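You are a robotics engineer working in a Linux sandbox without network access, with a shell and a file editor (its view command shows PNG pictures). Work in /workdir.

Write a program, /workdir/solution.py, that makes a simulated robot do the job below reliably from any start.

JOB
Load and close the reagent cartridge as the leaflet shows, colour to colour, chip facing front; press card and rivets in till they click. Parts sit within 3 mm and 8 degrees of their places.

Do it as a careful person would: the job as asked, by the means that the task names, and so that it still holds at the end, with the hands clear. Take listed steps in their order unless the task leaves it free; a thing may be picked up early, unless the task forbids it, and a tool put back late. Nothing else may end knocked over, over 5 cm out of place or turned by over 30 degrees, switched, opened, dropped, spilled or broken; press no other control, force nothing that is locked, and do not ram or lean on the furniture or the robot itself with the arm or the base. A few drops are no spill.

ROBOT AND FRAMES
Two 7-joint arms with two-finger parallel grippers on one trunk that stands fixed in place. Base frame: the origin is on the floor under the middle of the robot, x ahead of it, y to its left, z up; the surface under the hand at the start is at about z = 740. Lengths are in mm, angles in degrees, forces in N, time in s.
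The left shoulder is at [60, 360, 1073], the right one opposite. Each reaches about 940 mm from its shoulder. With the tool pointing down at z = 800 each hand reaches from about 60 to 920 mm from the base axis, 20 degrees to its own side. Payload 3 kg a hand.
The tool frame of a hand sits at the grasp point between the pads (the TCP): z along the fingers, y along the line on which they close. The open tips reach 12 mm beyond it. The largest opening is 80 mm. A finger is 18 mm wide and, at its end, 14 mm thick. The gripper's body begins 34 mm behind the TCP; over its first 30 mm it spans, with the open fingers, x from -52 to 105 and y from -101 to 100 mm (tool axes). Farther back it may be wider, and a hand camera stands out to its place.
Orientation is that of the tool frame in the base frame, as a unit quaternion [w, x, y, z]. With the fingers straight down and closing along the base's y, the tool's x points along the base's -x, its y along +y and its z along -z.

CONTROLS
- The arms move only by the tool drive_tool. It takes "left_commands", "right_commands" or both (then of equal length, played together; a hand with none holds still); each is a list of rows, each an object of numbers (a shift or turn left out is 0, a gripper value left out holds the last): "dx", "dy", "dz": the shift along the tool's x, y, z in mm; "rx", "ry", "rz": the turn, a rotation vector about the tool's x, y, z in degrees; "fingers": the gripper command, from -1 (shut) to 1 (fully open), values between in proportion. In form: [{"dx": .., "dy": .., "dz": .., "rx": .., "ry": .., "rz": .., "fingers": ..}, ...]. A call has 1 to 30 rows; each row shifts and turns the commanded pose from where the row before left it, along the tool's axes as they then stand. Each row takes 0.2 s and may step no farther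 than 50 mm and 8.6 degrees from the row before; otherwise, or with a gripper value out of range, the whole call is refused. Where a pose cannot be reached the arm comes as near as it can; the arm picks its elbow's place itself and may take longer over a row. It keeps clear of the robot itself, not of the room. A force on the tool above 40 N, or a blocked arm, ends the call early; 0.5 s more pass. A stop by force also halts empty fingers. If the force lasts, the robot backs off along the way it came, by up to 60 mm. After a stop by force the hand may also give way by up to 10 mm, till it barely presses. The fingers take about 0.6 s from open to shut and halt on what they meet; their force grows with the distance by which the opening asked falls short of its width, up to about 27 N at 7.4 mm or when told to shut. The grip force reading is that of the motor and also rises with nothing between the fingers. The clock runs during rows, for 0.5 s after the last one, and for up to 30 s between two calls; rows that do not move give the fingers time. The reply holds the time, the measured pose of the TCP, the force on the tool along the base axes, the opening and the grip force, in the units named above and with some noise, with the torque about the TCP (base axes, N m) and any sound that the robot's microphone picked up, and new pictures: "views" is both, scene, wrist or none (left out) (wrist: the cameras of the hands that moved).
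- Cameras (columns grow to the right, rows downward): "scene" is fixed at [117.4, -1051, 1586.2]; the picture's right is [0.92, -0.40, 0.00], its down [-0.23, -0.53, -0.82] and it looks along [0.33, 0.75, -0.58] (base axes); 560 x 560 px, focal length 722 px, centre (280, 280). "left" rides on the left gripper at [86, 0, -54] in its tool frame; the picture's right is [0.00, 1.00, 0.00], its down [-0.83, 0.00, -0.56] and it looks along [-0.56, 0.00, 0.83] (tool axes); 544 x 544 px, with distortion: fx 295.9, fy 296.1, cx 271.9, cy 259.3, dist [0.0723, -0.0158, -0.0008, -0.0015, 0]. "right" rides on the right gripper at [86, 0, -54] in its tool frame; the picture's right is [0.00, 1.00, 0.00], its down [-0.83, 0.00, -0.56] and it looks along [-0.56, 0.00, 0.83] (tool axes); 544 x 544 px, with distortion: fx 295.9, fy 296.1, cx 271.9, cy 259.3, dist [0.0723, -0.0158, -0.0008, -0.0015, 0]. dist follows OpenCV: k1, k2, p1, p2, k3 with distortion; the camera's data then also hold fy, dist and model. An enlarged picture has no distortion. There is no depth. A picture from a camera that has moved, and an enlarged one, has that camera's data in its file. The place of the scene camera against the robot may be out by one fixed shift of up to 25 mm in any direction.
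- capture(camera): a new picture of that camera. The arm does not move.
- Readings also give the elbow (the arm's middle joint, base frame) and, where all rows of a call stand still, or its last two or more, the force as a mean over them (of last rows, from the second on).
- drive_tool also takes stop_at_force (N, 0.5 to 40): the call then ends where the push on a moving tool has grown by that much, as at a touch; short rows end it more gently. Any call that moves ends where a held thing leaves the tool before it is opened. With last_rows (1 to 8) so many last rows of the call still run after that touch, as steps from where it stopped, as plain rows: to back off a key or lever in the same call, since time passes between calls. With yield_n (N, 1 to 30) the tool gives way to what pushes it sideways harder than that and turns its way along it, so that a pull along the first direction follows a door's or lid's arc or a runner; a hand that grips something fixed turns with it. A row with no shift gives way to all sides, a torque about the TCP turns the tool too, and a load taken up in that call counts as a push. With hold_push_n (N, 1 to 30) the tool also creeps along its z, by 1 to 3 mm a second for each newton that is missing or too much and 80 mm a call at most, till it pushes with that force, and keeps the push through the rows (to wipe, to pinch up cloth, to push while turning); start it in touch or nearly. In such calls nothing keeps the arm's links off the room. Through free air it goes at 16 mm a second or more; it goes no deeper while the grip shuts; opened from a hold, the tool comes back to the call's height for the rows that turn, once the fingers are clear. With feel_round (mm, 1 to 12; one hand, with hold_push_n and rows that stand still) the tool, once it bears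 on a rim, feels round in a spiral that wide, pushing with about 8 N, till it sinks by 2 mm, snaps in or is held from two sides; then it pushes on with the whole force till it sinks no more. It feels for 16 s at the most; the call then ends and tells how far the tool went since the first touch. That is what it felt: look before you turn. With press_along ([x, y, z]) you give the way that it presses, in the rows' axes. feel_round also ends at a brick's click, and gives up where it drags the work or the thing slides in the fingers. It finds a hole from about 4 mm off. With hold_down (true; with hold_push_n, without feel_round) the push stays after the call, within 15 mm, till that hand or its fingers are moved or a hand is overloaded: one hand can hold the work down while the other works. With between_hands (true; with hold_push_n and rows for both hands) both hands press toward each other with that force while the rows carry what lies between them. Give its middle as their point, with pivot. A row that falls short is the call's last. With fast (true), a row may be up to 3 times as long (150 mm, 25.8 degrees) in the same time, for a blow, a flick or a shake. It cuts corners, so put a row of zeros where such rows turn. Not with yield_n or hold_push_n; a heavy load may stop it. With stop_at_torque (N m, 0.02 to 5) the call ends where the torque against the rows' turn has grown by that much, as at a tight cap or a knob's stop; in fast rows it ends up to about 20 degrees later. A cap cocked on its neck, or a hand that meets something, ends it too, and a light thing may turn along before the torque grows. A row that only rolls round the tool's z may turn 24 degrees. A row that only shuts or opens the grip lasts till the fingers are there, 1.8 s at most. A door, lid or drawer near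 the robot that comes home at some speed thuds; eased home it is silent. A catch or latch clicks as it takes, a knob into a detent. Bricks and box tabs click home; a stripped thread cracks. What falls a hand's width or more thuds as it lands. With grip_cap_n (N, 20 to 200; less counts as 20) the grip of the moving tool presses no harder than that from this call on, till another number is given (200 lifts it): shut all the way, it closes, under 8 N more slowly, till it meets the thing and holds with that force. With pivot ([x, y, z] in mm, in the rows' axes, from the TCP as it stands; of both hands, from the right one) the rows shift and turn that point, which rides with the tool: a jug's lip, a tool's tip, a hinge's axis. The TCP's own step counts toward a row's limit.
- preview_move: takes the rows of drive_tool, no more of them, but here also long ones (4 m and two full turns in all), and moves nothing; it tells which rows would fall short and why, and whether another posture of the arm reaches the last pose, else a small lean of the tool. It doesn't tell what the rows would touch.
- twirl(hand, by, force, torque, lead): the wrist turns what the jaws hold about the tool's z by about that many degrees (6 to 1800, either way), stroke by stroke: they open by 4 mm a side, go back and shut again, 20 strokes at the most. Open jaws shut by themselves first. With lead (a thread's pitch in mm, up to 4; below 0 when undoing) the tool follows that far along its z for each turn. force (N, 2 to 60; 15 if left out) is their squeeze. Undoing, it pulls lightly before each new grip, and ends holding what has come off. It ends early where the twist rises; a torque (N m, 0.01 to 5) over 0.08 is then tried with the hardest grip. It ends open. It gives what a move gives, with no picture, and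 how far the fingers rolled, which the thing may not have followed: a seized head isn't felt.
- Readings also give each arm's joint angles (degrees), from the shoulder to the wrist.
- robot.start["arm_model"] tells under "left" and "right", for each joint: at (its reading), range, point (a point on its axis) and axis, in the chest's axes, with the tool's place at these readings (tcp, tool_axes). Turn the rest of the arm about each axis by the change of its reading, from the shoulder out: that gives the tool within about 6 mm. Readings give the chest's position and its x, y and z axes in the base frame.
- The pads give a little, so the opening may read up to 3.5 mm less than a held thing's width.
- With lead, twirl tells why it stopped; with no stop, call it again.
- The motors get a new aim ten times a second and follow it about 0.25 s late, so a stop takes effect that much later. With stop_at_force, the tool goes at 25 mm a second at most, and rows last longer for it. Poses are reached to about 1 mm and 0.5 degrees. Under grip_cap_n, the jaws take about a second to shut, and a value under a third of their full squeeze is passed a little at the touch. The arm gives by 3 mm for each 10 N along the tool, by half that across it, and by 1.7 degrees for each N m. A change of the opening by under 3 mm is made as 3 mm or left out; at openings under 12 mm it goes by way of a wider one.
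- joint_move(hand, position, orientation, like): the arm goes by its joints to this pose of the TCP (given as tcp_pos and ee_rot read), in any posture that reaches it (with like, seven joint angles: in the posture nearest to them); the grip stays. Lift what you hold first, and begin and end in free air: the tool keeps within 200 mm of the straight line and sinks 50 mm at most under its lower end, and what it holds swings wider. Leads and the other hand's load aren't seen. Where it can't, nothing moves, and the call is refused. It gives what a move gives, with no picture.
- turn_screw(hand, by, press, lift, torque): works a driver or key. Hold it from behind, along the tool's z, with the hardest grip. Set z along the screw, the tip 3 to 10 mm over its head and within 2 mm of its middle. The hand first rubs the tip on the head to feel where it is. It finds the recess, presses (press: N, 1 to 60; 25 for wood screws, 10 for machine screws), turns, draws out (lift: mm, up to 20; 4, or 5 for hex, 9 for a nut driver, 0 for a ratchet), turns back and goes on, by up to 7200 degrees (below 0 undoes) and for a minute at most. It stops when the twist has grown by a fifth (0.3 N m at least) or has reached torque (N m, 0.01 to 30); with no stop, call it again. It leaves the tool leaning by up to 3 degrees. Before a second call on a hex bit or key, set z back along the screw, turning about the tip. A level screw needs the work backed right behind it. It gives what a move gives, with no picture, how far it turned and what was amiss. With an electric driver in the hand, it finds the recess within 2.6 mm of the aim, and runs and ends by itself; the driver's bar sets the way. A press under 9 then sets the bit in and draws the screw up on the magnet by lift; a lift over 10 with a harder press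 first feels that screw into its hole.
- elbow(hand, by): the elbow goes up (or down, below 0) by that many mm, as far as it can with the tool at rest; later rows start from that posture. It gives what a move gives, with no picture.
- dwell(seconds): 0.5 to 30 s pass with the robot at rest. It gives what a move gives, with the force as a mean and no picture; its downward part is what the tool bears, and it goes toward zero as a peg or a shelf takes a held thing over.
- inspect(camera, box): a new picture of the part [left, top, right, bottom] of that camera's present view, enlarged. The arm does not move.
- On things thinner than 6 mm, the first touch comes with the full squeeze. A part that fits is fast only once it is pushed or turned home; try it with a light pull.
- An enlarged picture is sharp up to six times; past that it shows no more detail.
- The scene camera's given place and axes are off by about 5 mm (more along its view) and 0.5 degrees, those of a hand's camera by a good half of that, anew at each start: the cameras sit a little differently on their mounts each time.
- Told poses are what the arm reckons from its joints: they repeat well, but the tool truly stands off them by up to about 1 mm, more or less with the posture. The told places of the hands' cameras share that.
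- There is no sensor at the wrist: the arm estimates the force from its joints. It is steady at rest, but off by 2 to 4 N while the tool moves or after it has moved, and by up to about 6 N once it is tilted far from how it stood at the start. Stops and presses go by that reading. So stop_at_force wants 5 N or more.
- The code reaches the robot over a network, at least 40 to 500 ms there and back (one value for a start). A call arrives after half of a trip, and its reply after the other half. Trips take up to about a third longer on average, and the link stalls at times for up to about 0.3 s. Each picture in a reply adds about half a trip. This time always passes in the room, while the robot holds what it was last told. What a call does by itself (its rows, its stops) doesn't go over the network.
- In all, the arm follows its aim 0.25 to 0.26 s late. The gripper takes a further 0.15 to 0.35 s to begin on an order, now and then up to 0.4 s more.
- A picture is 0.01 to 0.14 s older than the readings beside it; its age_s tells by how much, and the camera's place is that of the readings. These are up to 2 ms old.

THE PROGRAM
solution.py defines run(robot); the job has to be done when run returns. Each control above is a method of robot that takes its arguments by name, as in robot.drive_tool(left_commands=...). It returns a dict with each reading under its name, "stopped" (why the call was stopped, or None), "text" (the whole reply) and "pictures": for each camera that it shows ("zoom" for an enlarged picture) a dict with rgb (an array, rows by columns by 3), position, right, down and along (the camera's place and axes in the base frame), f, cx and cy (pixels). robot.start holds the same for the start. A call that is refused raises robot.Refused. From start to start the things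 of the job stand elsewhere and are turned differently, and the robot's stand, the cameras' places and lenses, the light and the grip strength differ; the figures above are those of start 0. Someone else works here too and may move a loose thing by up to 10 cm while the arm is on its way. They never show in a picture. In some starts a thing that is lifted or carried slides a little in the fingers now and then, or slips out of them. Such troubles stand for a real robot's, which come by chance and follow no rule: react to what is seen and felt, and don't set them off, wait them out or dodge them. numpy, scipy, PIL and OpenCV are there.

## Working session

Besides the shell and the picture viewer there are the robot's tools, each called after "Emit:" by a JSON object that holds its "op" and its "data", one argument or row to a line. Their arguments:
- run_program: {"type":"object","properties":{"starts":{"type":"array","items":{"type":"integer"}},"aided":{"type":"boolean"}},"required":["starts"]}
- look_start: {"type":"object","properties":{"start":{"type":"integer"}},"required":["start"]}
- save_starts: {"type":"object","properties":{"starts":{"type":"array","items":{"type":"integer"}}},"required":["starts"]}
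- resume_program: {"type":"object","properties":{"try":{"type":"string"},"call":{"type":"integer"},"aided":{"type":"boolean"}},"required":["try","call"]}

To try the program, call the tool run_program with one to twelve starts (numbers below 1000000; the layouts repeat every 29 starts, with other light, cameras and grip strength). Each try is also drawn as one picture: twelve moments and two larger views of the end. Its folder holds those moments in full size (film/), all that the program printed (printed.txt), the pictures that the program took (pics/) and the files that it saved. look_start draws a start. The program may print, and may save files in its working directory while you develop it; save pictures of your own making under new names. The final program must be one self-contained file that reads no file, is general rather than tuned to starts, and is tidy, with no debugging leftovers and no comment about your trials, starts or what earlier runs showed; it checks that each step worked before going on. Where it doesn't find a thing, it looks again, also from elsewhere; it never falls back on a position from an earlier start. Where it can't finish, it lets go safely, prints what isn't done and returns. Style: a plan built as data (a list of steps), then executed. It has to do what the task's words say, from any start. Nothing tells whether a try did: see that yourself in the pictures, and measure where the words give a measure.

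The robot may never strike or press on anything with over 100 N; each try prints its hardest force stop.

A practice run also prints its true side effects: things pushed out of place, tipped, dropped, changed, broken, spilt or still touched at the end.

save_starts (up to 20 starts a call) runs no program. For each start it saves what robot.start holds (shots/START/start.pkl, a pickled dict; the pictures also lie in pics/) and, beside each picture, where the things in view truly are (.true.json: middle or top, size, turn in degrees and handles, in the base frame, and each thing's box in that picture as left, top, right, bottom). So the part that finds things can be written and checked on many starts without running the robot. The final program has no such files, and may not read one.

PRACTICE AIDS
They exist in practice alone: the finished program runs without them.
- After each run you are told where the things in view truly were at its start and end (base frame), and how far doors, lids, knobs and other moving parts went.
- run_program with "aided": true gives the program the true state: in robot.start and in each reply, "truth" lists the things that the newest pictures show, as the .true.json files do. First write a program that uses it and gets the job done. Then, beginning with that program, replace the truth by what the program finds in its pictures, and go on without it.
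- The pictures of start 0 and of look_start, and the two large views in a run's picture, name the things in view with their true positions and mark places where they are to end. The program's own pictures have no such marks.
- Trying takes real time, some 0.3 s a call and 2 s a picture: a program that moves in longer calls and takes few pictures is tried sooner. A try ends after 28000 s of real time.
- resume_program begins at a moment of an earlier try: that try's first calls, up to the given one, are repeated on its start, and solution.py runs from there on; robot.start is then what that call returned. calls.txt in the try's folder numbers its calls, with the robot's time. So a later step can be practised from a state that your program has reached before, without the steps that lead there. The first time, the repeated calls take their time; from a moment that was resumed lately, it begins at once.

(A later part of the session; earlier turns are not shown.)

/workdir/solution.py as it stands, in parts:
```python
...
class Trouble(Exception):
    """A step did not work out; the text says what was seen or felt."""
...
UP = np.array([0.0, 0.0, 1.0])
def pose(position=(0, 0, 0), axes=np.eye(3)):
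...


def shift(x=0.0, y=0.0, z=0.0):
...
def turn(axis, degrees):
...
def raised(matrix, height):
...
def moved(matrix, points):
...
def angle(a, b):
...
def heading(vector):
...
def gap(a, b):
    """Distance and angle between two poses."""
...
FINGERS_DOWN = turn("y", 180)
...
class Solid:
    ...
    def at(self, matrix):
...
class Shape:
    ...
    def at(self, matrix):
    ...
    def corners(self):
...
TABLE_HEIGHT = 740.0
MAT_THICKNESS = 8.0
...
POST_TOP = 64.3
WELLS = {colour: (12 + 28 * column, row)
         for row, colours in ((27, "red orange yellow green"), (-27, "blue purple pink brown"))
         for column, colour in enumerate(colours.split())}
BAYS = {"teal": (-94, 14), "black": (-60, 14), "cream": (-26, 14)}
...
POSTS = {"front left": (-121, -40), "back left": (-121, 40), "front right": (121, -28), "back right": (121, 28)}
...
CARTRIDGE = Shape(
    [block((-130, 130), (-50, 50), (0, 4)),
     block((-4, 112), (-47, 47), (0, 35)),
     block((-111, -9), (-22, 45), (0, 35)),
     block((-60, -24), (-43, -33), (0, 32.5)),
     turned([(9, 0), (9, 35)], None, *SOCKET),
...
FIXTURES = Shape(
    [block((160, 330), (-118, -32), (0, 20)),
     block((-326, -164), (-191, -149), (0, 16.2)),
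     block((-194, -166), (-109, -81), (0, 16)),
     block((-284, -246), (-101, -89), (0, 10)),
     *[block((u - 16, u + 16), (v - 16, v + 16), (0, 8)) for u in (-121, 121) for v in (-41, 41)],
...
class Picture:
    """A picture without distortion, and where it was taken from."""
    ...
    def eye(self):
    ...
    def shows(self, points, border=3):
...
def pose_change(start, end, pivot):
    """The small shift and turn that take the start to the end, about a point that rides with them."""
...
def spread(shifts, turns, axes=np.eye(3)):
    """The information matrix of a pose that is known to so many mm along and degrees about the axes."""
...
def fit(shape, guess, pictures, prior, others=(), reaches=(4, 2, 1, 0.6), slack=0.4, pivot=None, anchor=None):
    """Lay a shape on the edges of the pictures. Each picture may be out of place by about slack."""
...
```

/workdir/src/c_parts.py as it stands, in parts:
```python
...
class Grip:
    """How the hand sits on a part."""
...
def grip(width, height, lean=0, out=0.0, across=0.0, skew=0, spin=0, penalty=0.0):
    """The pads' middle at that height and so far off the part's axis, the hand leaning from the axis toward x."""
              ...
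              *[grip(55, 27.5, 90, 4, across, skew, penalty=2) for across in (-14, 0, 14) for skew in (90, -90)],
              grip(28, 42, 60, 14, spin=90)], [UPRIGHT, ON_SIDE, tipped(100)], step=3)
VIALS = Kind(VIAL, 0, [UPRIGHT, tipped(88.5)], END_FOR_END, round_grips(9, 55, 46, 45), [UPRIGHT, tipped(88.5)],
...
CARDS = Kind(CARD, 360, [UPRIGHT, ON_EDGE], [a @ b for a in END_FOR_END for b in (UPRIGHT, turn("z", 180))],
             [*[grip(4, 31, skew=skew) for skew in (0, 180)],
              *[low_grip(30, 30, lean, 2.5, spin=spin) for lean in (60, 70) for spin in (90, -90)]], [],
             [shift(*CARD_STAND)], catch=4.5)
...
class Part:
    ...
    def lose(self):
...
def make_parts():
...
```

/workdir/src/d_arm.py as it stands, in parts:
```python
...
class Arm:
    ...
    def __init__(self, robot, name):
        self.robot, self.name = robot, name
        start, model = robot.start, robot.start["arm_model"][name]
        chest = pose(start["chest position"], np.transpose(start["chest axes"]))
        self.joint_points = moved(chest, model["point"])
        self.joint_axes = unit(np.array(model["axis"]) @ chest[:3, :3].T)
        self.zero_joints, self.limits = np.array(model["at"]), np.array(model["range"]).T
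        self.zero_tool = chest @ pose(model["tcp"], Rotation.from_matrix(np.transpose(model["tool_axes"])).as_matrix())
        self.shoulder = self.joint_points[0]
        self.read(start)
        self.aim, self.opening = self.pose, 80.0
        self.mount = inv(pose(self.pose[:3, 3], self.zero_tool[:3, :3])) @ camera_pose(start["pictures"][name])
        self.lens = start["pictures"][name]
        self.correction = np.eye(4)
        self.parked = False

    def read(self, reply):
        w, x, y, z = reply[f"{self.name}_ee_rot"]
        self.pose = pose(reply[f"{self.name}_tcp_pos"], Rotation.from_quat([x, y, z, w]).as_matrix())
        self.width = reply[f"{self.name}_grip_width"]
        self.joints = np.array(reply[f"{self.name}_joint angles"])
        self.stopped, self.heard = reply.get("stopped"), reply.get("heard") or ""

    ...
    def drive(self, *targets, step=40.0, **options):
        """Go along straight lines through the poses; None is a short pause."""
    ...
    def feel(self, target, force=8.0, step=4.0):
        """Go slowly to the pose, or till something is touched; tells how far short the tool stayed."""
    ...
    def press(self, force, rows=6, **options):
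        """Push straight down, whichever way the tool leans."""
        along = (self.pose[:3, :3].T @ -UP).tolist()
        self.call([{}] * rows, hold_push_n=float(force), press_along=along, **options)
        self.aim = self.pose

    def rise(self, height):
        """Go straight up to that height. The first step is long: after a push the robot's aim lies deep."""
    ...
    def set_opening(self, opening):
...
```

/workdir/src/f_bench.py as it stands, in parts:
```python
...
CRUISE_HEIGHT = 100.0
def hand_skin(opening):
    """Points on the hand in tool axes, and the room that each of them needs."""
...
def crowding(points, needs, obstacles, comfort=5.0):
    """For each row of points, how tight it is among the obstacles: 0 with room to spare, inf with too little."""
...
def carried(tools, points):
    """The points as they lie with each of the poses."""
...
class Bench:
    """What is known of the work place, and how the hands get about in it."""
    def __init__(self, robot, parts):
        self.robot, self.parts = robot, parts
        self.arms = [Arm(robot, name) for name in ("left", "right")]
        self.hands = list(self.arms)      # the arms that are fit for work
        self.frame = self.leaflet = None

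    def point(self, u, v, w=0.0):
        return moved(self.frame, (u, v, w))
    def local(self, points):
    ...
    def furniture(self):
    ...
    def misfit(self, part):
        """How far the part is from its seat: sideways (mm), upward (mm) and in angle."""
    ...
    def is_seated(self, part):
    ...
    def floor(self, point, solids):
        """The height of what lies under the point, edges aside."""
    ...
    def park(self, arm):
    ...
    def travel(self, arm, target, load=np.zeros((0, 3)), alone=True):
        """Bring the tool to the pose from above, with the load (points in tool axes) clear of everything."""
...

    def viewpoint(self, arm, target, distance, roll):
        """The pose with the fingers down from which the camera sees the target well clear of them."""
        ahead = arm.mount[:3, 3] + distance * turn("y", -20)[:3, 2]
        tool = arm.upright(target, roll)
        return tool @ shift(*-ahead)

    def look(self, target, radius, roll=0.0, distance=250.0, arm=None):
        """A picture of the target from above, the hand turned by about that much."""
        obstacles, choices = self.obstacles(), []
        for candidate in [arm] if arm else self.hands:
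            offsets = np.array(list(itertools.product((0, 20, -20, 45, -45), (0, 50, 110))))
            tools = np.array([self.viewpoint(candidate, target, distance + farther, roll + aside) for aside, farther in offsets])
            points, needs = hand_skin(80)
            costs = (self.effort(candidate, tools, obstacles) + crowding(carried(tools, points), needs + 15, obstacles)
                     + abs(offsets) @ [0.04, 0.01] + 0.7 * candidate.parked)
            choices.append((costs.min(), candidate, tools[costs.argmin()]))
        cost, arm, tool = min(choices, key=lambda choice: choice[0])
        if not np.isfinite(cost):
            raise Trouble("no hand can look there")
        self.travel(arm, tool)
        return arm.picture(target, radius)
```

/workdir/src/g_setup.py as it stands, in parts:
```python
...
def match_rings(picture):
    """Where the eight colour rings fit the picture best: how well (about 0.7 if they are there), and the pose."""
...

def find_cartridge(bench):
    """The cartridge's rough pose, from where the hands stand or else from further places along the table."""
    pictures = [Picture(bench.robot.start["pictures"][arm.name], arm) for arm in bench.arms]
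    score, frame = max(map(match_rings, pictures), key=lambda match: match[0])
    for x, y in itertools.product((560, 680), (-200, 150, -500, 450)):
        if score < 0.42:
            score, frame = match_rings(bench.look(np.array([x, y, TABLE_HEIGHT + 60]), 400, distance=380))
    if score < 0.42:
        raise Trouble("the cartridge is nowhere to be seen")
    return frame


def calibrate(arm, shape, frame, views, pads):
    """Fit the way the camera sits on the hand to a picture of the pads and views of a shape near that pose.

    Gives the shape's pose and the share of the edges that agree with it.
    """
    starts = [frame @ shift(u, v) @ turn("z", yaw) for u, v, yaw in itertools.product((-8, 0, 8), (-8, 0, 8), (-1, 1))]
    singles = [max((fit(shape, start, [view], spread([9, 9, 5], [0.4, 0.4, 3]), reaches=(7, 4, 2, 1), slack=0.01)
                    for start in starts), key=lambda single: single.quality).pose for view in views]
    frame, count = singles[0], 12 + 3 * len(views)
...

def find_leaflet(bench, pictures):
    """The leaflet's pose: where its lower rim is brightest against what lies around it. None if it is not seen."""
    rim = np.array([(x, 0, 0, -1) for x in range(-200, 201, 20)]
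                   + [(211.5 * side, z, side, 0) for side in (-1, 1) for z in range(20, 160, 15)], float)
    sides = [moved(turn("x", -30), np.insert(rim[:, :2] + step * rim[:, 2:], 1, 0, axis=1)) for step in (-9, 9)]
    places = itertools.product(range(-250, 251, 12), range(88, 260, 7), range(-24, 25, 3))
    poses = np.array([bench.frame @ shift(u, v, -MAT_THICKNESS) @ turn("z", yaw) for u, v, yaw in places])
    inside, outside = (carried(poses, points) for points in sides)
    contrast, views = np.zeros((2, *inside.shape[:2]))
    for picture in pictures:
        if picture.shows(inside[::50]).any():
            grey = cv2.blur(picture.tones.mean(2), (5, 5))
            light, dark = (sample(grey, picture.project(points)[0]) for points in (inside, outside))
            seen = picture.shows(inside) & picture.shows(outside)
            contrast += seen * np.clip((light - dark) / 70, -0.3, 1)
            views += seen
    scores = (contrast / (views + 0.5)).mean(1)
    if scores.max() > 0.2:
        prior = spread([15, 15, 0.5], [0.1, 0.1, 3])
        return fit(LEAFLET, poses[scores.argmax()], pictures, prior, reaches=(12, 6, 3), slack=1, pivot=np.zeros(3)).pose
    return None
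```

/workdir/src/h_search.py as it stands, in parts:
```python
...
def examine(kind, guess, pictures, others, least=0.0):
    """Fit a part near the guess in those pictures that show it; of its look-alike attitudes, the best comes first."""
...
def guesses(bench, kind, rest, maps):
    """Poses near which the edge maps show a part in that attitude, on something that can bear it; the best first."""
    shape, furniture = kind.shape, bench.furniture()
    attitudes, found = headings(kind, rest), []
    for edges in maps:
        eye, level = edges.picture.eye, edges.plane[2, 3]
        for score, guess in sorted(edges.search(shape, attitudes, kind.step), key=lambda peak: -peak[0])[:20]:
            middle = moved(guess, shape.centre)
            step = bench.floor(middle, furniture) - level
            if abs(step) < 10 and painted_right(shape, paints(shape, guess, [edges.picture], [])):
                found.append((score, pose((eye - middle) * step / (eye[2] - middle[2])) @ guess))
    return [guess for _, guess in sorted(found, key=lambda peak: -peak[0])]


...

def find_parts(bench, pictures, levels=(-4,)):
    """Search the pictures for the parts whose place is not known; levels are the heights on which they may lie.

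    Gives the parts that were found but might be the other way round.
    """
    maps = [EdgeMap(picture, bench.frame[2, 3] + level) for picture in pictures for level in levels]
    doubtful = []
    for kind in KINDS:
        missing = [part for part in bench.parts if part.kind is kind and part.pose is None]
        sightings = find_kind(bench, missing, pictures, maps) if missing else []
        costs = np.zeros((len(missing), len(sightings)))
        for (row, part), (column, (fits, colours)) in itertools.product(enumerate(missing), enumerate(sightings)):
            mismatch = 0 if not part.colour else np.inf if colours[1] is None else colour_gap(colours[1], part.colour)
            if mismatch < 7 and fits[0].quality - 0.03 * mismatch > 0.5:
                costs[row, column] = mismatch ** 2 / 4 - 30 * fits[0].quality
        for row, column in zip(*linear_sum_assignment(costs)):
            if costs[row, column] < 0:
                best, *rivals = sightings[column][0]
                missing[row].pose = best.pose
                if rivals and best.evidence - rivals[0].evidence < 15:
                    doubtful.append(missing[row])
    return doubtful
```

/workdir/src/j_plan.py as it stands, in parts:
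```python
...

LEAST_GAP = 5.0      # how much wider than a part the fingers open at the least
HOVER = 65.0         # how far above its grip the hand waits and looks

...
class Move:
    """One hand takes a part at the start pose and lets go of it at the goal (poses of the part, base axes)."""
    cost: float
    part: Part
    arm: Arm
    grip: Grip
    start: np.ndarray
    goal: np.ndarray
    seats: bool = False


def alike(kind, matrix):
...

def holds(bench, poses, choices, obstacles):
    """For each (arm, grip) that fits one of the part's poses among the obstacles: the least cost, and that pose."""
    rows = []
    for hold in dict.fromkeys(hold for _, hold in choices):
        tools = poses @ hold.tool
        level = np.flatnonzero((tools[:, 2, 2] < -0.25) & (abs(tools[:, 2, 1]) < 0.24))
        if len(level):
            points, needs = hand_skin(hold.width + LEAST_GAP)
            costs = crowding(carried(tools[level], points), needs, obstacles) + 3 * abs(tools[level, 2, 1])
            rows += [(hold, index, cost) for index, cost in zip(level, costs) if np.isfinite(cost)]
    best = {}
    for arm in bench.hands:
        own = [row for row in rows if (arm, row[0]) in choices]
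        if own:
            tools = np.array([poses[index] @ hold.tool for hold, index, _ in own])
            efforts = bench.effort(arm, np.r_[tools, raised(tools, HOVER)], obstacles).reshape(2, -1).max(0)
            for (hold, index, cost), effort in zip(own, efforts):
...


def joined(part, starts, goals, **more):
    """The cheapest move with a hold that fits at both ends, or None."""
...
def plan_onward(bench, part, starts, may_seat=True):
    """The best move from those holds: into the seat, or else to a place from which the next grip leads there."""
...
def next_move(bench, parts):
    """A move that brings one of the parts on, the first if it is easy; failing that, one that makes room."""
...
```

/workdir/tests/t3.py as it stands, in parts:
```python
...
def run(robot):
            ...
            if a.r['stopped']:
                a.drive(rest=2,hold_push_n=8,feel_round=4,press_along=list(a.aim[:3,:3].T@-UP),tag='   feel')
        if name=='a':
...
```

```bash
cd /workdir && cut -c1-210 runs/008_start0/printed.txt | tail -42; echo; cut -c1-210 runs/011_start0/printed.txt | tail -22
```

```text
   feel 148.0 uvw [-43.6 -38.8  57.5] err [ 0.2  1.6 -5.9] 0.26 F [-0.2 -0.2  1.1] w 3.3 27.4 stopped in row 2 ( {'the left too': '[0.6, 1.6, -5.9]'}
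off 0 0 3 151.9 uvw [-41.4 -37.4  64. ] err [ 0.6 -0.5  4. ] 0.29 F [-1.   0.2  0.7] w 3.3 27.2 stopped in row 3 ( 
   feel 159.0 uvw [-42.1 -38.   57.4] err [-0.6  0.6 -6.6] 1.61 F [-0.8 -0.4  0.7] w 3.3 27.7 stopped in row 2 ( {'the left too': '[-0.7, 0.5, -6.4]'}
off 0 0 6 162.9 uvw [-41.9 -38.4  63.5] err [-0.4 -0.1  3.5] 0.35 F [-0.4  0.4  0.2] w 3.3 27.4 stopped in row 3 ( 
   feel 178.9 uvw [-41.9 -38.7  58. ] err [-0.3 -0.1 -5.5] 4.34 F [-0.9  0.2  0.1] w 3.3 27.0 stopped in row 2 ( {'the left too': '[-0.5, -0.1, -5.5]'}
in 184.0 uvw [-42.  -37.7  62. ] err [ 0.3  0.  16. ] 0.33 F [-0.3 -0.1  0.6] w 3.3 26.9 stopped in row 7 ( 
push15 186.4 uvw [-41.8 -37.3  52. ] err [  0.4  -0.1 -10. ] 0.36 F [-0.7  2.2  9.4] w 3.3 26.7  {'heard': 'snap'}
push28 188.4 uvw [-41.6 -36.7  51.9] err [ 0.6 -0.2 -0.1] 0.62 F [-6.9  6.4 27.2] w 3.3 27.2  
open 191.1 uvw [-41.4 -36.7  51.8] err [ 0.  -0.2 -0.1] 0.00 F [0.1 0.3 0.6] w 12.6 0.1  
up 192.3 uvw [-41.5 -37.2 106.1] err [ -0.5  -0.  -15.8] 0.61 F [ 0.2  0.6 -0.2] w 12.6 0.1  
hover 196.1 uvw [-179.2  -95.6  111.5] err [-0.5 -0.8 -8.5] 0.37 F [0.  0.1 0.9] w 30.3 0.1  
down 199.8 uvw [-180.2  -95.5   38.8] err [-0.5  0.2 -5.2] 0.37 F [ 0.1 -0.1 -0.2] w 30.3 0.0  
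shut 201.2 uvw [-180.3  -95.6   38.8] err [-0.4  0.2 -3.1] 0.22 F [ 0.  -0.1  0. ] w 13.3 27.1  
lift 202.8 uvw [-180.3  -95.2  118.8] err [-0.2  0.3 -1.2] 0.33 F [-0.9 -0.2 -0.4] w 13.3 27.3  
over 204.6 uvw [-88.2 -36.4 118.4] err [-0.4  0.1 -1.6] 0.26 F [ 0.3 -0.5 -0.5] w 13.3 27.1  
near 206.0 uvw [-88.2 -35.4  80.4] err [ 0.6  0.2 -0.6] 0.18 F [-0.2 -1.3 -0.1] w 13.3 27.1  
off 0 0 0 210.1 uvw [-88.2 -36.4  71.3] err [-0.4  0.1  0.3] 0.37 F [-0.5 -0.9 -0.1] w 13.3 26.6  
off 1.2 0 0 214.0 uvw [-86.5 -35.3  71.1] err [ 0.7 -0.2  0.1] 0.26 F [ 0.6 -0.7 -0.1] w 13.3 26.8  
off 2.5 0 0 217.8 uvw [-85.5 -35.7  71.4] err [0.3 0.  0.4] 0.17 F [0.5 1.1 1.4] w 13.3 26.7  
off 0 1.2 0 221.6 uvw [-88.1 -35.3  70.9] err [-0.5  0.  -0.1] 0.05 F [-0.3  0.   0.6] w 13.3 27.4  
off 0 -2.2 0 225.6 uvw [-87.8 -37.6  72. ] err [ 0.6 -0.2  1. ] 0.12 F [-0.3  0.3  2.2] w 13.3 26.9  
in 231.2 uvw [-87.5 -35.5  51.9] err [ 0.5 -0.5  1.9] 0.16 F [-1.1  0.1  3.3] w 13.3 27.0  
open 233.2 uvw [-86.8 -35.9  50. ] err [ 0.  -1.  -0.8] 0.15 F [-0.5 -2.5  1. ] w 18.9 0.0  
up 234.4 uvw [-88.7 -36.8 120. ] err [-1.1  1.2 -0.5] 0.14 F [ 0.5  0.3 -0.2] w 19.2 0.0  
hover 238.0 uvw [   4.4 -141.5  131.6] err [ 0.4  0.1 -0.4] 0.17 F [-0.3 -0.8  0.5] w 40.3 0.0  
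down 243.2 uvw [   4.9 -141.4   21.7] err [ 0.6 -0.4 -0.3] 0.16 F [ 0.1 -0.5  0.3] w 40.3 0.0  
shut 244.6 uvw [   5.  -141.4   21.9] err [ 0.3 -0.4  0. ] 0.14 F [-0.3  0.   0.9] w 13.7 26.9  
lift 246.5 uvw [   4.1 -142.5  101.9] err [-0.6  0.3 -0.1] 0.13 F [ 0.1 -1.2 -1.3] w 13.7 26.8  
over 248.6 uvw [  4.5  -0.2 102.1] err [-0.3  0.5  0.1] 0.32 F [-1.3 -0.8 -1.6] w 13.7 26.9  
near 249.7 uvw [ 4.7  0.1 90.4] err [0.  0.3 0.4] 0.25 F [ 0.1  0.7 -0.5] w 13.7 26.9  
off 0 0 0 253.9 uvw [ 4.9 -0.1 86.3] err [-0.1  0.1  6.3] 0.16 F [ 0.8  0.7 -0.6] w 13.7 27.0 stopped in row 4 ( 
   feel 271.1 uvw [ 4.4  1.2 82.1] err [ 1.2  0.6 -4.2] 1.58 F [-2.9 -0.9  0.4] w 14.1 26.8 stopped in row 2 ( {'the left too': '[0.6, 1.2, -0.9]'}
off 1.2 0 0 274.9 uvw [ 5.6  1.3 85. ] err [1.2 0.7 5. ] 0.41 F [-0.4  0.2  0.9] w 13.7 27.3 stopped in row 4 ( 
   feel 280.8 uvw [ 3.8 -1.5 81.7] err [-2.9  1.6 -3.3] 0.50 F [ 1.8 -1.3  0.5] w 13.7 27.4 stopped in row 2 ( {'the left too': '[-2.1, 1.9, -0.2]'}
off 2.5 0 0 284.9 uvw [ 7.8  0.2 85.1] err [ 0.2 -0.2  5.1] 0.38 F [-0.6 -0.6  1.1] w 13.7 27.1 stopped in row 4 ( 
   feel 297.3 uvw [ 3.9  2.  81.2] err [ 1.5  4.  -3.9] 0.89 F [-4.4 -0.1  1.9] w 13.7 26.5 stopped in row 2 ( {'the left too': '[1.5, 4.2, -3.9]'}
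off 0 1.2 0 301.1 uvw [ 4.7  1.6 80.9] err [0.3 0.4 0.9] 0.25 F [-0.2 -0.2  2.4] w 13.7 26.9  
off 0 -2.2 0 304.9 uvw [ 5.9 -1.8 84.2] err [ 0.5 -0.8  4.2] 0.20 F [-0.4 -0.3  7. ] w 13.7 27.0  
off 0 0 0.7 308.6 uvw [ 4.9 -0.2 82.3] err [-0.2  0.1  2.3] 0.63 F [ 0.6 -0.6  4.9] w 13.7 27.4  
in 313.6 uvw [ 5.2  0.4 80.8] err [ 0.4 -0.1  4.8] 0.38 F [-0.4 -0.9  0.3] w 13.7 27.1 stopped in row 7 ( 
open 315.1 uvw [ 5.2  0.4 80.8] err [0. 0. 0.] 0.00 F [-0.2 -1.1  0.1] w 39.6 0.1  
up 316.2 uvw [  4.6   0.3 150.6] err [-0.2  0.5 -0.2] 0.16 F [-0.4  0.1 -0.1] w 39.6 0.0  

off 0 0 goal 82.0 42.8 uvw [-127.4  -39.9   84.7] err [ 0.1 -0.   2.7] 0.37 F [-2.8 -0.3  9. ] w 15.5 26.9  
off 1.2 0 goal 82.0 47.6 uvw [-126.1  -39.6   81.9] err [ 0.4 -0.2 -0.1] 0.17 F [-1.  -1.7  3.5] w 15.5 26.9  
off 0 1.2 goal 82.0 52.2 uvw [-127.4  -38.9   81.7] err [-0.1 -0.2 -0.3] 0.15 F [-1.5 -1.5  4.6] w 15.5 27.2  
off -2.2 0 goal 82.0 57.1 uvw [-129.8  -40.5   84.4] err [-0.6  0.1  2.4] 0.28 F [-1.2  0.2  5. ] w 15.5 27.0 stopped in row 5 ( 
   feel 63.0 uvw [-130.7  -44.6   76.9] err [-4.1  0.5 -7.5] 0.83 F [0.  0.1 4.9] w 15.5 27.0 stopped in row 2 ( {'the left too': '[-4.2, 0.3, -7.4]'}
off 0 -2.2 goal 82.0 66.9 uvw [-127.4  -41.8   81.7] err [ 0.4 -0.  -0.3] 0.22 F [-1.5 -0.7  3.7] w 15.5 27.6  
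up 68.3 uvw [-127.5  -41.7  152.4] err [0.3 0.1 0.5] 0.13 F [-1.7 -0.6  3.6] w 15.5 26.6  
tool z [ 0.32 -0.88 -0.34] x [ 0.12 -0.32  0.94]
tilted 73.4 uvw [-127.8   38.4  145. ] err [0.  0.5 0. ] 0.22 F [-2.1  0.1  3.8] w 15.5 26.6  
    J [26.1, 39.3, -12.4, 101.9, 109.6, 57.4, 42.7] [304.0, 261.0, 1266.2]
near 75.1 uvw [-126.9   38.2   92.9] err [-0.1 -0.4 -0.1] 0.27 F [-1.5 -0.7  4.2] w 15.5 26.4  
off 0 0 goal 82.0 79.6 uvw [-126.8   38.    81.5] err [-0.3 -0.5 -0.5] 0.19 F [-1.6 -1.2  4.5] w 15.5 26.4  
in 81.0 uvw [-127.3   38.9   77.9] err [0.5 0.1 0.9] 0.37 F [-0.8 -1.6  7.1] w 15.5 26.7  
open 82.9 uvw [-127.5   38.7   77.5] err [0.1 0.2 0.1] 0.37 F [-1.4 -0.7  7.8] w 30.3 0.1  
up 84.6 uvw [-127.9   38.3  155.4] err [-0.3  0.5 -2. ] 0.17 F [-2.1 -1.2  3.2] w 30.3 0.1  
over 88.5 uvw [-121.7   40.6  130.5] err [0.5 0.7 0.5] 0.20 F [0.  0.3 0.2] w 0.0 18.8  
    J [48.2, 50.5, -33.0, 79.0, 29.4, 59.1, 14.8] [284.8, 175.0, 1220.9]
near 90.2 uvw [-121.6   39.6   99.9] err [-0.4  0.6 -0.1] 0.23 F [ 0.5 -0.9 -0.4] w 0.0 19.1  
touch 92.6 uvw [-120.7   39.8   83.9] err [-0.2 -0.3 -0.1] 0.23 F [-0.2 -0.8  0.7] w 0.0 18.4  
push15 94.6 uvw [-120.8   40.2   76.7] err [ 0.3 -0.1 -7.3] 0.31 F [-3.4  1.4 14.2] w 0.0 18.5  
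push28 96.7 uvw [-120.5   41.2   76.8] err [ 1.1 -0.2  0.1] 0.16 F [-8.4  4.1 28.1] w 0.0 18.9  
up 97.9 uvw [-120.7   39.8  110.8] err [ -1.5   0.1 -16. ] 0.62 F [ 0.1  0.2 -0.5] w 0.0 18.9  
```

```bash
cd /workdir && python3 - <<'E'
def sub(f,a,b):
    s=open(f).read(); assert s.count(a)==1,(f,a,s.count(a)); open(f,'w').write(s.replace(a,b))
sub('src/c_parts.py','grip(28, 42, 60, 14, spin=90)]','grip(28, 42, 60, 14, spin=90, penalty=3)]')
f='src/j_plan.py'
sub(f,'''LEAST_GAP = 5.0      # how much wider than a part the fingers open at the least
''','')
sub(f,'''def holds(''','''def least_opening(hold, tools):
    """How far the fingers must open to come straight down round the part."""
    return hold.width + 5 + 45 * abs(tools[..., 2, 1]).max()


def holds(''')
sub(f,'hand_skin(hold.width + LEAST_GAP)','hand_skin(least_opening(hold, tools[level]))')
sub(f,'''    seats: bool = False
''','''    seats: bool = False
    held: np.ndarray = None      # the tool's pose in the part's axes, as last measured
''')
f='src/f_bench.py'
sub(f,'''distance, roll):
        """The pose with the fingers down from which the camera sees the target well clear of them."""
        ahead = arm.mount[:3, 3] + distance * turn("y", -20)[:3, 2]''','''distance, roll, slant):
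        """The pose with the fingers down from which the camera sees the target at that slant from above."""
        ahead = arm.mount[:3, 3] + distance * turn("y", -slant)[:3, 2]''')
sub(f,'distance=250.0, arm=None):','distance=250.0, slant=20.0, arm=None):')
sub(f,'''[self.viewpoint(candidate, target, distance + farther, roll + aside) for aside, farther in offsets])''','''[self.viewpoint(candidate, target, distance + farther, roll + aside, slant)
                              for aside, farther in offsets])''')
sub('src/d_arm.py','''        self.correction = np.eye(4)
''','''        self.correction = np.eye(4)      # of the camera's told pose, in its own axes
        self.frame = None                # the cartridge's pose as this arm reckons it
''')
sub('src/h_search.py','''    shape, furniture = kind.shape, bench.furniture()''','''    shape, solids = kind.shape, bench.obstacles()''')
sub('src/h_search.py','bench.floor(middle, furniture)','bench.floor(middle, solids)')
sub('src/h_search.py','rivals[0].evidence < 15','rivals[0].evidence < 25')
E
cat >> src/g_setup.py <<'E'


def calibrate_arm(bench, arm):
    """Learn how the arm's camera sits, on the cartridge or else on the rack at its side; gives the pictures."""
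    arm.set_opening(50)
    arm.drive(None, None)
    pads = arm.picture(arm.pose[:3, 3], 48)
    arm.set_opening(80)
    rack = (-245, -150, 16) if arm.name == "left" else (245, -75, 20)
    for shape, middle, swing in ((CARTRIDGE, (0, 0, 40), 80), (CARTRIDGE, (0, 0, 40), 55), (FIXTURES, rack, 70)):
        views = []
        for roll in (0, -swing, swing):
            with suppress(Trouble):
                views.append(bench.look(bench.point(*middle), 140, roll, arm=arm))
                if shape is CARTRIDGE and not bench.hands and len(views) == 1:
                    score, frame = match_rings(views[0])
                    bench.frame = frame if score > 0.42 else bench.frame
        if len(views) == 3:
            arm.correction = np.eye(4)
            frame, agreement = calibrate(arm, shape, bench.frame, views, pads)
            if agreement > 0.65:
                if not bench.hands:
                    bench.frame = frame
                arm.frame = frame if shape is CARTRIDGE else bench.frame
                bench.hands.append(arm)
                return views
    return []


def set_up(bench):
    """Find the cartridge and the leaflet, and fit the hands' cameras."""
    pictures = [Picture(bench.robot.start["pictures"][arm.name], arm) for arm in bench.arms]
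    bench.frame = find_cartridge(bench, pictures)
    bench.leaflet = bench.frame @ shift(0, 90, -MAT_THICKNESS)
    bench.hands = []
    for arm in sorted(bench.arms, key=lambda arm: norm(arm.shoulder - bench.frame[:3, 3])):
        pictures += calibrate_arm(bench, arm)
    if not bench.hands:
        raise Trouble("the cartridge does not show clearly in the hands' cameras")
    bench.album = pictures
E
python3 - <<'E'
def sub(f,a,b):
    s=open(f).read(); assert s.count(a)==1,(f,a,s.count(a)); open(f,'w').write(s.replace(a,b))
f='/workdir/src/g_setup.py'
sub(f,'def find_cartridge(bench):','def find_cartridge(bench, pictures):')
sub(f,'''further places along the table."""
    pictures = [Picture(bench.robot.start["pictures"][arm.name], arm) for arm in bench.arms]
''','''further places along the table."""
''')
sub('/workdir/src/f_bench.py','''        self.frame = self.leaflet = None
''','''        self.frame = self.leaflet = None
        self.album = []                  # the pictures taken while setting up
''')
E
cat > src/i_watch.py <<'E'


# ---------------------------------------------------------------- keeping track of the parts

SURVEY = np.array([(u, -170) for u in range(-420, 381, 160)] + [(u, 35) for u in range(380, -421, -160)])
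LEVELS = (-4, 18, 35, 62)


def scan(bench, places, rolls=(-55, 55), radius=125, distance=270, **more):
    """Pictures of each place (base axes) from different sides."""
    pictures = []
    for index, place in enumerate(places):
        for roll in rolls[::(-1) ** index]:
            with suppress(Trouble):
                pictures.append(bench.look(place, radius, roll, distance, **more))
    return pictures


def review(bench, pictures):
    """Count those loose parts as lost that the pictures should show and do not."""
    for part in bench.parts:
        if part.pose is not None and not bench.is_seated(part):
            near = [picture for picture in pictures if picture.shows(part.middle)]
            result = fit(part.shape, part.pose, near, spread([3] * 3, [3] * 3), bench.obstacles(part), slack=0.6)
            if result.shown.sum() > 0.8 and result.quality < 0.4:
                part.lose()


def make_sure(bench, part):
    """Tell by a closer look from the side which way round a part is."""
    pictures = scan(bench, [part.middle], (-35, 35), part.shape.radius + 15, 200 + part.shape.radius, slant=42)
    best = examine(part.kind, part.pose, pictures, bench.obstacles(part))[0]
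    if best.quality > 0.45:
        part.pose = best.pose


def take_in(bench, pictures, levels):
    for part in find_parts(bench, pictures, levels):
        make_sure(bench, part)


def search(bench, wanted):
    """Look for the lost ones of the wanted parts: where they were last, round about, then everywhere."""
    traces = np.reshape([bench.local(part.trace)[:2] for part in wanted if part.pose is None and part.trace is not None], (-1, 2))
    around = (traces[:, None] + [(-90, -90), (90, -90), (90, 90), (-90, 90)]).reshape(-1, 2)
    rounds = [(traces, (-55, 55)), (around, (-55, 55)), (SURVEY + (80, 45), (-80, 25)), (SURVEY * (1.3, 1.2), (-20, 85))]
    pictures = []
    for places, rolls in rounds:
        if len(places) and any(part.pose is None for part in wanted):
            fresh = scan(bench, [bench.point(u, np.clip(v, -260, 110), 15) for u, v in places], rolls)
            pictures = pictures[-10:] + fresh
            review(bench, fresh)
            take_in(bench, pictures, LEVELS)


def survey(bench):
    """Look over the whole bench."""
    pictures = scan(bench, [bench.point(u, v, 15) for u, v in SURVEY])
    leaflet = find_leaflet(bench, bench.album + pictures)
    if leaflet is not None:
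        bench.leaflet = leaflet
    take_in(bench, pictures, LEVELS[:1])
    search(bench, bench.parts)


def spot_check(bench, part, arm, prior):
    """Bring the part's pose up to date by a picture from where the hand is; tells by how much it was out."""
    picture = arm.picture(part.middle, part.shape.radius + 20)
    result = fit(part.shape, part.pose, [picture], prior, bench.obstacles(part), (5, 3, 1.5, 0.8), slack=0.05)
    if result.shown[0] < 0.2:
        return 0.0
    if result.found[0] < 0.42:
        part.lose()
        raise Trouble(f"the {part.name} does not show where it should be")
    before, part.pose = part.middle, result.pose
    return norm(part.middle - before)


def inspect_seats(bench, parts):
    """Look at the cartridge from three sides and measure it and the parts in it anew."""
    pictures = scan(bench, [bench.point(0, 0, 55)], (-75, 0, 75), 135, 220, arm=bench.hands[0])
    result = fit(CARTRIDGE, bench.frame, pictures, spread([2, 2, 0.5], [0.1, 0.1, 1]), bench.loose(), (2, 1, 0.6))
    if result.quality > 0.5:
        bench.frame = bench.hands[0].frame = result.pose
    for part in parts:
        if part.pose is not None:
            result = fit(part.shape, part.pose, pictures, spread([2, 2, 4], [3] * 3), bench.obstacles(part))
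            if result.quality > 0.42:
                part.pose = result.pose
            elif result.shown.sum() > 0.3:
                part.lose()
E
cat > src/k_handle.py <<'E'


# ---------------------------------------------------------------- handling the parts

def is_holding(arm, hold):
    return arm.opening == 0 and 0.4 * hold.width < arm.width < hold.width + 4


def open_round(bench, move, tool, most):
    """Open the fingers as wide as there is room for round the part, by that much more than the least at most."""
    openings = least_opening(move.grip, tool) + np.arange(0, most + 1, 3)
    obstacles = bench.obstacles()
    costs = [crowding(carried(tool[None], points), needs, obstacles)[0] for points, needs in map(hand_skin, openings)]
    move.arm.set_opening(openings[np.argmin(costs)])


def pick(bench, move):
    """Take the part, having made sure that it is still there."""
    part, arm, hold = move.part, move.arm, move.grip
    part.pose = move.start
    open_round(bench, move, part.pose @ hold.tool, 9)
    bench.travel(arm, raised(part.pose @ hold.tool, HOVER))
    if spot_check(bench, part, arm, spread([4, 4, 0.6], [1, 1, 5])) > 3.5:
        raise Trouble(f"the {part.name} has shifted")
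    move.start, move.held = part.pose, hold.tool
    tool = part.pose @ hold.tool
    arm.drive(raised(tool, HOVER - 10))
    if arm.feel(tool) > 2.5:
        part.lose()
        raise Trouble(f"the fingers met something on their way to the {part.name}")
    arm.set_opening(0)
    part.lose()
    arm.drive(raised(arm.aim, 30), step=12)
    if not is_holding(arm, hold):
        raise Trouble(f"the fingers are {arm.width:.0f} mm apart where the {part.name} should be between them")


def load_of(move):
    return moved(inv(move.held), move.part.shape.skin)


def measure_grip(move, picture):
    """The tool's pose in the axes of the part that it holds, as the picture shows it; None if it does not."""
    shape, tool = move.part.shape, picture.tool
    expected, pads = tool @ inv(move.held), moved(move.held, (0, 0, 3))

    def attempt(guess, shifts, turns):
        return fit(shape, guess, [picture], spread(shifts, turns, tool[:3, :3]), slack=0.05, pivot=pads)

    best = attempt(expected, [0.8, 0.3, 0.6], [0.6, 1, 0.6])
    for slide, swing in [(0, 0), *itertools.product((0, 7), (-14, 14)), (7, 0), (14, 0)]:
        if best.quality < 0.72:
            loose = attempt(tool @ shift(z=slide) @ turn("y", swing) @ inv(move.held), [4, 0.5, 4], [1, 10, 1])
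            best = loose if loose.quality > best.quality + 0.06 else best
    return inv(best.pose) @ tool if best.quality > 0.45 else None


def measure_seat(bench, move, picture):
    """Where the picture shows the seat; the arm's own reckoning of the cartridge counts as well."""
    part, arm = move.part, move.arm
    others = bench.loose() + part.shape.at(picture.tool @ inv(move.held))
    result = fit(CARTRIDGE, arm.frame, [picture], spread([1.2, 1.2, 0.4], [0.1, 0.1, 0.25]), others, (2.5, 1.5, 0.7),
                 slack=0.05, pivot=part.seat[:3, 3])
    return (result.pose if result.found[0] > 0.45 else arm.frame) @ part.seat


def aim(bench, move):
    """Carry the part to above its goal and measure both; tells whether the grip is still as planned."""
    part, arm = move.part, move.arm
    foot = moved(move.goal, part.shape.corners)[:, 2].min()
    tool = raised(move.goal @ move.held, bench.point(0, 0, POST_TOP + 12)[2] - foot if move.seats else 30)
    if move.seats:
        tool = pose(-36 * tool[:3, 2] * [1, 1, 0]) @ tool
    bench.travel(arm, tool, load_of(move))
    middle, goal = (moved(matrix, part.shape.centre) for matrix in (arm.pose @ inv(move.held), move.goal))
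    picture = arm.picture(0.7 * middle + 0.3 * goal, part.shape.radius + 38)
    held = measure_grip(move, picture)
    if held is None:
        return not move.seats
    move.held = held
    if np.any(np.greater(gap(held, move.grip.tool), (2.5, 4))):
        move.grip = Grip(held, move.grip.width)
        return False
    if move.seats:
        seat = raised(measure_seat(bench, move, picture), part.kind.catch)
        move.goal = seat @ turn("z", heading((inv(seat) @ move.goal)[:, 0]) * (part.kind.symmetry == 0)
                                + 180 * (part.kind.symmetry == 180 and seat[:3, 0] @ move.goal[:3, 0] < 0))
    return True


def lower(bench, move):
    """Bring the part down to its goal, feeling for the hole if it meets a rim; tells whether it got there."""
    arm, tool = move.arm, move.goal @ move.held
    above = raised(tool, arm.aim[2, 3] - tool[2, 3])
    arm.drive(above, None)
    arm.feel(tool, step=2.5)
    if arm.pose[2, 3] - tool[2, 3] > 1.8 and (move.seats or not move.part.kind.stances):
        arm.press(10, rows=2, feel_round=4)
    if arm.pose[2, 3] - tool[2, 3] < (1.8 if move.seats else 3):
        return True
    arm.rise(above[2, 3])
    return False


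def push_in(arm, part):
    """Push till the part clicks, harder if need be."""
    for force in (16, 24, 30):
        if not part.clicked:
            arm.press(force)
            part.clicked = "snap" in arm.heard


def let_go(bench, move):
    """Open the fingers, draw them up, and see how the part stands."""
    part, arm = move.part, move.arm
    part.clicked = False
    if move.seats and part.kind is CARDS:
        push_in(arm, part)
    part.pose = arm.pose @ inv(move.held)
    open_round(bench, move, arm.pose, 3)
    arm.rise(arm.pose[2, 3] + HOVER)
    arm.drive(None)
    if move.seats:
        part.pose = raised(move.goal, -part.kind.catch * part.clicked)
        spot_check(bench, part, arm, spread([1, 1, 4], [2] * 3))
    else:
        spot_check(bench, part, arm, spread([4, 4, 1], [6] * 3))


def carry_out(bench, move):
    """Make a move. If the part will not go where it should, it is set down elsewhere."""
    bench.move = move
    pick(bench, move)
    for attempt in range(6):
        if aim(bench, move) and lower(bench, move):
            return let_go(bench, move)
        other = plan_onward(bench, move.part, {(move.arm, move.grip): (0, move.start)}, may_seat=attempt < 2)
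        if other is None or not is_holding(move.arm, move.grip):
            break
        move.goal, move.seats = other.goal, other.seats
    raise Trouble(f"the {move.part.name} did not go where it should")


def recover(bench):
    """Leave the hand empty and clear after a move went wrong; what it still holds goes back where it was."""
    move, bench.move = bench.move, None
    if move is None:
        return
    part, arm = move.part, move.arm
    if part.pose is None and move.held is not None and arm.opening == 0:
        if arm.width > 1.5:
            tool = move.start @ move.held
            with suppress(Trouble):
                bench.travel(arm, raised(tool, 40), load_of(move))
            arm.feel(raised(arm.aim, TABLE_HEIGHT - arm.aim[2, 3]), step=3)
            arm.set_opening(arm.width + 7)
        part.trace = arm.pose[:3, 3]
    arm.rise(max(arm.pose[2, 3] + 20, TABLE_HEIGHT + CRUISE_HEIGHT + 20))


def press_home(bench, part):
    """Press on the part's top with shut fingertips till it clicks."""
    tips = Grip(shift(z=part.shape.corners[:, 2].max() + 12) @ FINGERS_DOWN, 0)
    poses = np.array([bench.frame @ part.seat @ turn("z", spin) for spin in range(0, 360, 30)])
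    found = holds(bench, poses, {(arm, tips) for arm in bench.hands}, bench.obstacles(part))
    move = joined(part, found, found)
    if move is None:
        raise Trouble(f"no hand can press on the {part.name}")
    bench.move, arm = move, move.arm
    arm.set_opening(0)
    bench.travel(arm, raised(move.goal @ tips.tool, 50))
    spot_check(bench, part, arm, spread([2, 2, 2], [3] * 3))
    tool = pose(moved(part.pose, tips.tool[:3, 3]), arm.aim[:3, :3])
    arm.drive(raised(tool, 10))
    arm.feel(raised(tool, -2), step=2)
    push_in(arm, part)
    arm.rise(tool[2, 3] + 50)
    arm.drive(None)
    part.pose = raised(part.pose, -bench.misfit(part)[1] * part.clicked)
    spot_check(bench, part, arm, spread([1, 1, 3], [2] * 3))
    part.clicked = part.clicked or bench.misfit(part)[1] < 0.8
E
cat > src/m_run.py <<'E'


# ---------------------------------------------------------------- the job

def is_done(bench, part):
    return bench.is_seated(part) and (part.clicked or not part.kind.catch)


def awaits_click(bench, part):
    aside, above, turned_by = bench.misfit(part)
    return bool(part.kind.catch) and aside < 2.5 and above < part.kind.catch + 4 and turned_by < 9


def load(bench, *parts):
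    """Bring the parts into their seats, going on from whatever is found after a mishap."""
    for _ in range(6 + 4 * len(parts)):
        try:
            search(bench, parts)
            left = [part for part in parts if part.pose is not None and not is_done(bench, part)]
            if not left:
                break
            unpressed = [part for part in left if awaits_click(bench, part)]
            if unpressed:
                press_home(bench, unpressed[0])
            else:
                carry_out(bench, next_move(bench, left))
        except Trouble as trouble:
            print(f"Trying again: {trouble}.")
            recover(bench)
    for part in parts:
        if not is_done(bench, part):
            raise Trouble(f"the {part.name} is {'nowhere to be seen' if part.pose is None else 'not in its seat'}")


def check(bench, *parts):
    """Look the parts over, and put right those that are not in their seats."""
    inspect_seats(bench, parts)
    load(bench, *parts)


def clear_hands(bench):
    for arm in bench.arms:
        bench.park(arm)


TANK_NAMES = [f"{colour} tank" for colour in BAYS]
VIAL_NAMES = [f"{colour} vial" for colour in WELLS]
RIVET_NAMES = [f"{corner} rivet" for corner in POSTS]
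PLAN = [
    ("find the cartridge", set_up, []),
    ("find the parts", survey, []),
    ("load the tanks", load, TANK_NAMES),
    ("load the back row of vials", load, VIAL_NAMES[:4]),
    ("load the front row of vials", load, VIAL_NAMES[4:]),
    ("press in the card and load the tube", load, ["chip card", "library tube"]),
    ("check the load", check, [*TANK_NAMES, *VIAL_NAMES, "chip card", "library tube"]),
    ("put on the cover", load, ["cover"]),
    ("press in the rivets", load, RIVET_NAMES),
    ("check the cover and the rivets", check, ["cover", *RIVET_NAMES]),
    ("take the hands away", clear_hands, []),
]


def run(robot):
    parts = {part.name: part for part in make_parts()}
    bench = Bench(robot, list(parts.values()))
    for number, (title, action, names) in enumerate(PLAN):
        try:
            action(bench, *[parts[name] for name in names])
        except (Trouble, robot.Refused) as trouble:
            print(f"Stopped: {trouble}. Not done: {'; '.join(step[0] for step in PLAN[number:])}.")
            with suppress(Trouble, robot.Refused):
                recover(bench)
                clear_hands(bench)
            return
        print(f"Done: {title}.")
E
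python3 - <<'E'
def sub(f,a,b):
    s=open(f).read(); assert s.count(a)==1,(f,a,s.count(a)); open(f,'w').write(s.replace(a,b))
sub('/workdir/src/f_bench.py','''        self.album = []  ''','''        self.move = None                 # the move that was begun last
        self.album = []  ''')
E
cat > tests/trace.py <<'E'
# dev tail: logs calls into trace.txt and fits into fits.pkl
import pickle as _pk, time as _t, functools as _ft
_LOG=open('trace.txt','w'); _FITS=open('fits.pkl','wb'); _S={'b':None,'n':0,'t0':_t.time(),'ctx':[]}
np.set_printoptions(precision=1,suppress=True,linewidth=200)
def _log(*a): print('%4d'%_S['n'],*a,file=_LOG,flush=True)
def _loc(T):
    b=_S['b']; return 'None' if T is None else '%s t%.1f'%(b.local(T[:3,3]),angle(T[:3,2],UP))
def _wrap(name,after=None,before=None):
    f=globals()[name]
    @_ft.wraps(f)
    def g(*a,**k):
        if before: before(*a,**k)
        _S['ctx'].append(name)
        try: r=f(*a,**k)
        except Trouble as e: _log(name,'TROUBLE',e); raise
        finally: _S['ctx'].pop()
        if after: after(r,*a,**k)
        return r
    globals()[name]=g
_B=Bench.__init__
def _init(s,robot,parts):
    class R:
        def __getattr__(_,k):
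            v=getattr(robot,k)
            if k in ('start','Refused'): return v
            def call(**kw):
                _S['n']+=1; r=v(**kw)
                if r.get('stopped') or r.get('heard') or 'hold_push_n' in kw:
                    h='left' if 'left_commands' in kw or kw.get('hand')=='left' else 'right'
                    _log('   .',_S['ctx'][-1:],{x:kw[x] for x in ('hold_push_n','feel_round') if x in kw},s.local(r[h+'_tcp_pos']) if s.frame is not None else '','F',r[h+'_force'],'w',r[h+'_grip_width'],(r.get('stopped') or '')[:150],r.get('heard') or '')
                return r
            return call
    _B(s,R(),parts); _S['b']=s
Bench.__init__=_init
def _pp(p): return dict(rgb=cv2.imencode('.jpg',p.rgb,[1,95])[1],told=p.told,f=p.f,middle=p.middle,cam=p.camera,tool=p.tool,opening=p.opening,arm=p.arm.name)
_names={id(v):k for k,v in list(globals().items()) if isinstance(v,Shape)}
def _afit(r,shape,guess,pictures,prior,others=(),*a,**k):
    c=_S['ctx'][-1] if _S['ctx'] else ''
    if c in ('spot_check','measure_grip','measure_seat','inspect_seats'):
        d=pose_change(guess,r.pose,k.get('pivot',shape.centre)); A=pictures[0].tool[:3,:3] if c=='measure_grip' else _S['b'].frame[:3,:3]
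        if c!='inspect_seats' or r.quality<.6: _log('   fit',c,_names[id(shape)],'shown %.2f q %.2f'%(r.shown.sum(),r.found@r.shown/(r.shown.sum()+1e-6)),d[:3]@A,np.degrees(d[3:])@A)
        if c!='inspect_seats' or shape is CARTRIDGE: _pk.dump(dict(n=_S['n'],ctx=c,shape=_names[id(shape)],guess=guess,pose=r.pose,pics=[_pp(p) for p in pictures],others=[(o.corners,o.axes) for o in others if norm(o.centre-guess[:3,3])<o.radius+150],frame=_S['b'].frame),_FITS); _FITS.flush()
_wrap('fit',_afit)
for _n in ('spot_check','measure_grip','measure_seat','pick','aim','push_in','recover','search','review','scan'): _wrap(_n)
_wrap('calibrate',lambda r,arm,shape,*a:_log('calibrate',arm.name,_names[id(shape)],'%.2f'%r[1],r[0][:3,3],'%.2f'%heading(r[0][:,0]),arm.correction[:3,3]))
_wrap('find_leaflet',lambda r,*a:_log('leaflet',_loc(r)))
def _bfp(b,pics,levels): _S['miss']=[p for p in b.parts if p.pose is None]
_wrap('find_parts',lambda r,b,pics,levels:_log('find_parts',len(pics),'pics;',[(p.name,_loc(p.pose)) for p in _S['miss'] if len(_S['miss'])<6 or p.pose is None],'doubt',[p.name for p in r]),_bfp)
_wrap('examine',lambda r,*a,**k:_S['ctx'][-1:]==['make_sure'] and _log('   sure',[(round(x.evidence),round(x.quality,2)) for x in r]))
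_wrap('make_sure')
_tl=lambda m,T:round(angle(-(T@m.grip.tool)[:3,2],UP))
_wrap('carry_out',None,lambda b,m:_log('MOVE',m.part.name,m.arm.name,'c%.1f'%m.cost,'grip',m.part.kind.grips.index(m.grip),'tilt',_tl(m,m.start),_tl(m,m.goal),'from',_loc(m.start),'SEAT' if m.seats else 'to '+_loc(m.goal),'(%ds)'%(_t.time()-_S['t0'])))
_wrap('lower',lambda r,b,m:_log('   lower',r,'err',(m.arm.pose[:3,3]-(m.goal@m.held)[:3,3])@b.frame[:3,:3],'w',m.arm.width))
_wrap('let_go',lambda r,b,m:m.seats and _log('   misfit',b.misfit(m.part)))
_wrap('press_home',lambda r,b,p:_log('   misfit',b.misfit(p),p.clicked),lambda b,p:_log('PRESS',p.name))
_wrap('inspect_seats',lambda r,b,ps:_log('inspect',' '.join(str(b.misfit(p)) for p in ps)))
E
python3 dev/build.py tests/trace.py && python3 -c "
import solution" ; rm -f trace.txt fits.pkl
```

```text
1862 lines
```

Emit:
{"op": "run_program", "data": {
  "starts": [0]
}}

```text
start 0: the program ran to its end; ended at 1619 s after 702 calls; force stops 0; side effects: reagents cream broken; picture: runs/014_start0/film.png
truly, at the start (base frame, mm): red reagent vial middle [669.0, -470.0, 767.0], turned 48.0 degrees; orange reagent vial middle [765.0, -281.0, 775.0], turned 89.0 degrees; yellow reagent vial middle [757.0, -241.0, 775.0], turned -107.0 degrees; green reagent vial middle [622.0, -427.0, 767.0], turned 28.0 degrees; blue reagent vial middle [619.0, -256.0, 777.0], turned -85.0 degrees; purple reagent vial middle [773.0, -355.0, 775.0], turned -177.0 degrees; pink reagent vial middle [706.0, -376.0, 775.0], turned 171.0 degrees; brown reagent vial middle [701.0, -254.0, 775.0], turned -88.0 degrees; teal buffer tank middle [475.0, 349.0, 767.0], turned 70.0 degrees; black buffer tank middle [666.0, 170.0, 775.0],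 turned 180.0 degrees; cream buffer tank middle [555.0, 316.0, 767.0], turned -3.0 degrees; white pooled library tube middle [586.0, 105.0, 772.0], turned -85.0 degrees; cartridge cover middle [556.0, -79.0, 760.0], turned -85.0 degrees; green chip card middle [578.0, 189.0, 766.0], turned -85.0 degrees; push rivet middle [491.0, 273.0, 748.0], turned 101.0 degrees; push rivet middle [653.0, 337.0, 749.0], turned 31.0 degrees
truly, at the end (base frame, mm): orange reagent vial middle [730.0, -104.0, 780.0], turned -142.0 degrees; yellow reagent vial middle [732.0, -132.0, 780.0], turned -6.0 degrees; teal buffer tank middle [703.0, 28.0, 780.0], turned -85.0 degrees; black buffer tank middle [708.0, -5.0, 780.0], turned -85.0 degrees; cream buffer tank middle [710.0, -39.0, 780.0], turned 95.0 degrees; white pooled library tube middle [654.0, 18.0, 785.0], turned -54.0 degrees; cartridge cover middle [699.0, -66.0, 821.0], turned -85.0 degrees; green chip card middle [657.0, -28.0, 786.0], turned -85.0 degrees; push rivet middle [727.0, 58.0, 813.0], turned -156.0 degrees; push rivet middle [738.0, -184.0, 813.0], turned 152.0 degrees; push rivet middle [648.0, 51.0, 813.0], turned 119.0 degrees; push rivet middle [457.0, 351.0, 749.0], turned 150.0 degrees
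Done: find the cartridge.
Done: find the parts.
Done: load the tanks.
Done: load the back row of vials.
Done: load the front row of vials.
Done: press in the card and load the tube.
Done: check the load.
Done: put on the cover.
Trying again: the front left rivet did not go where it should.
Trying again: the front right rivet does not show where it should be.
Stopped: the front right rivet is not in its seat. Not done: press in the rivets; check the cover and the rivets; take the hands away.
```

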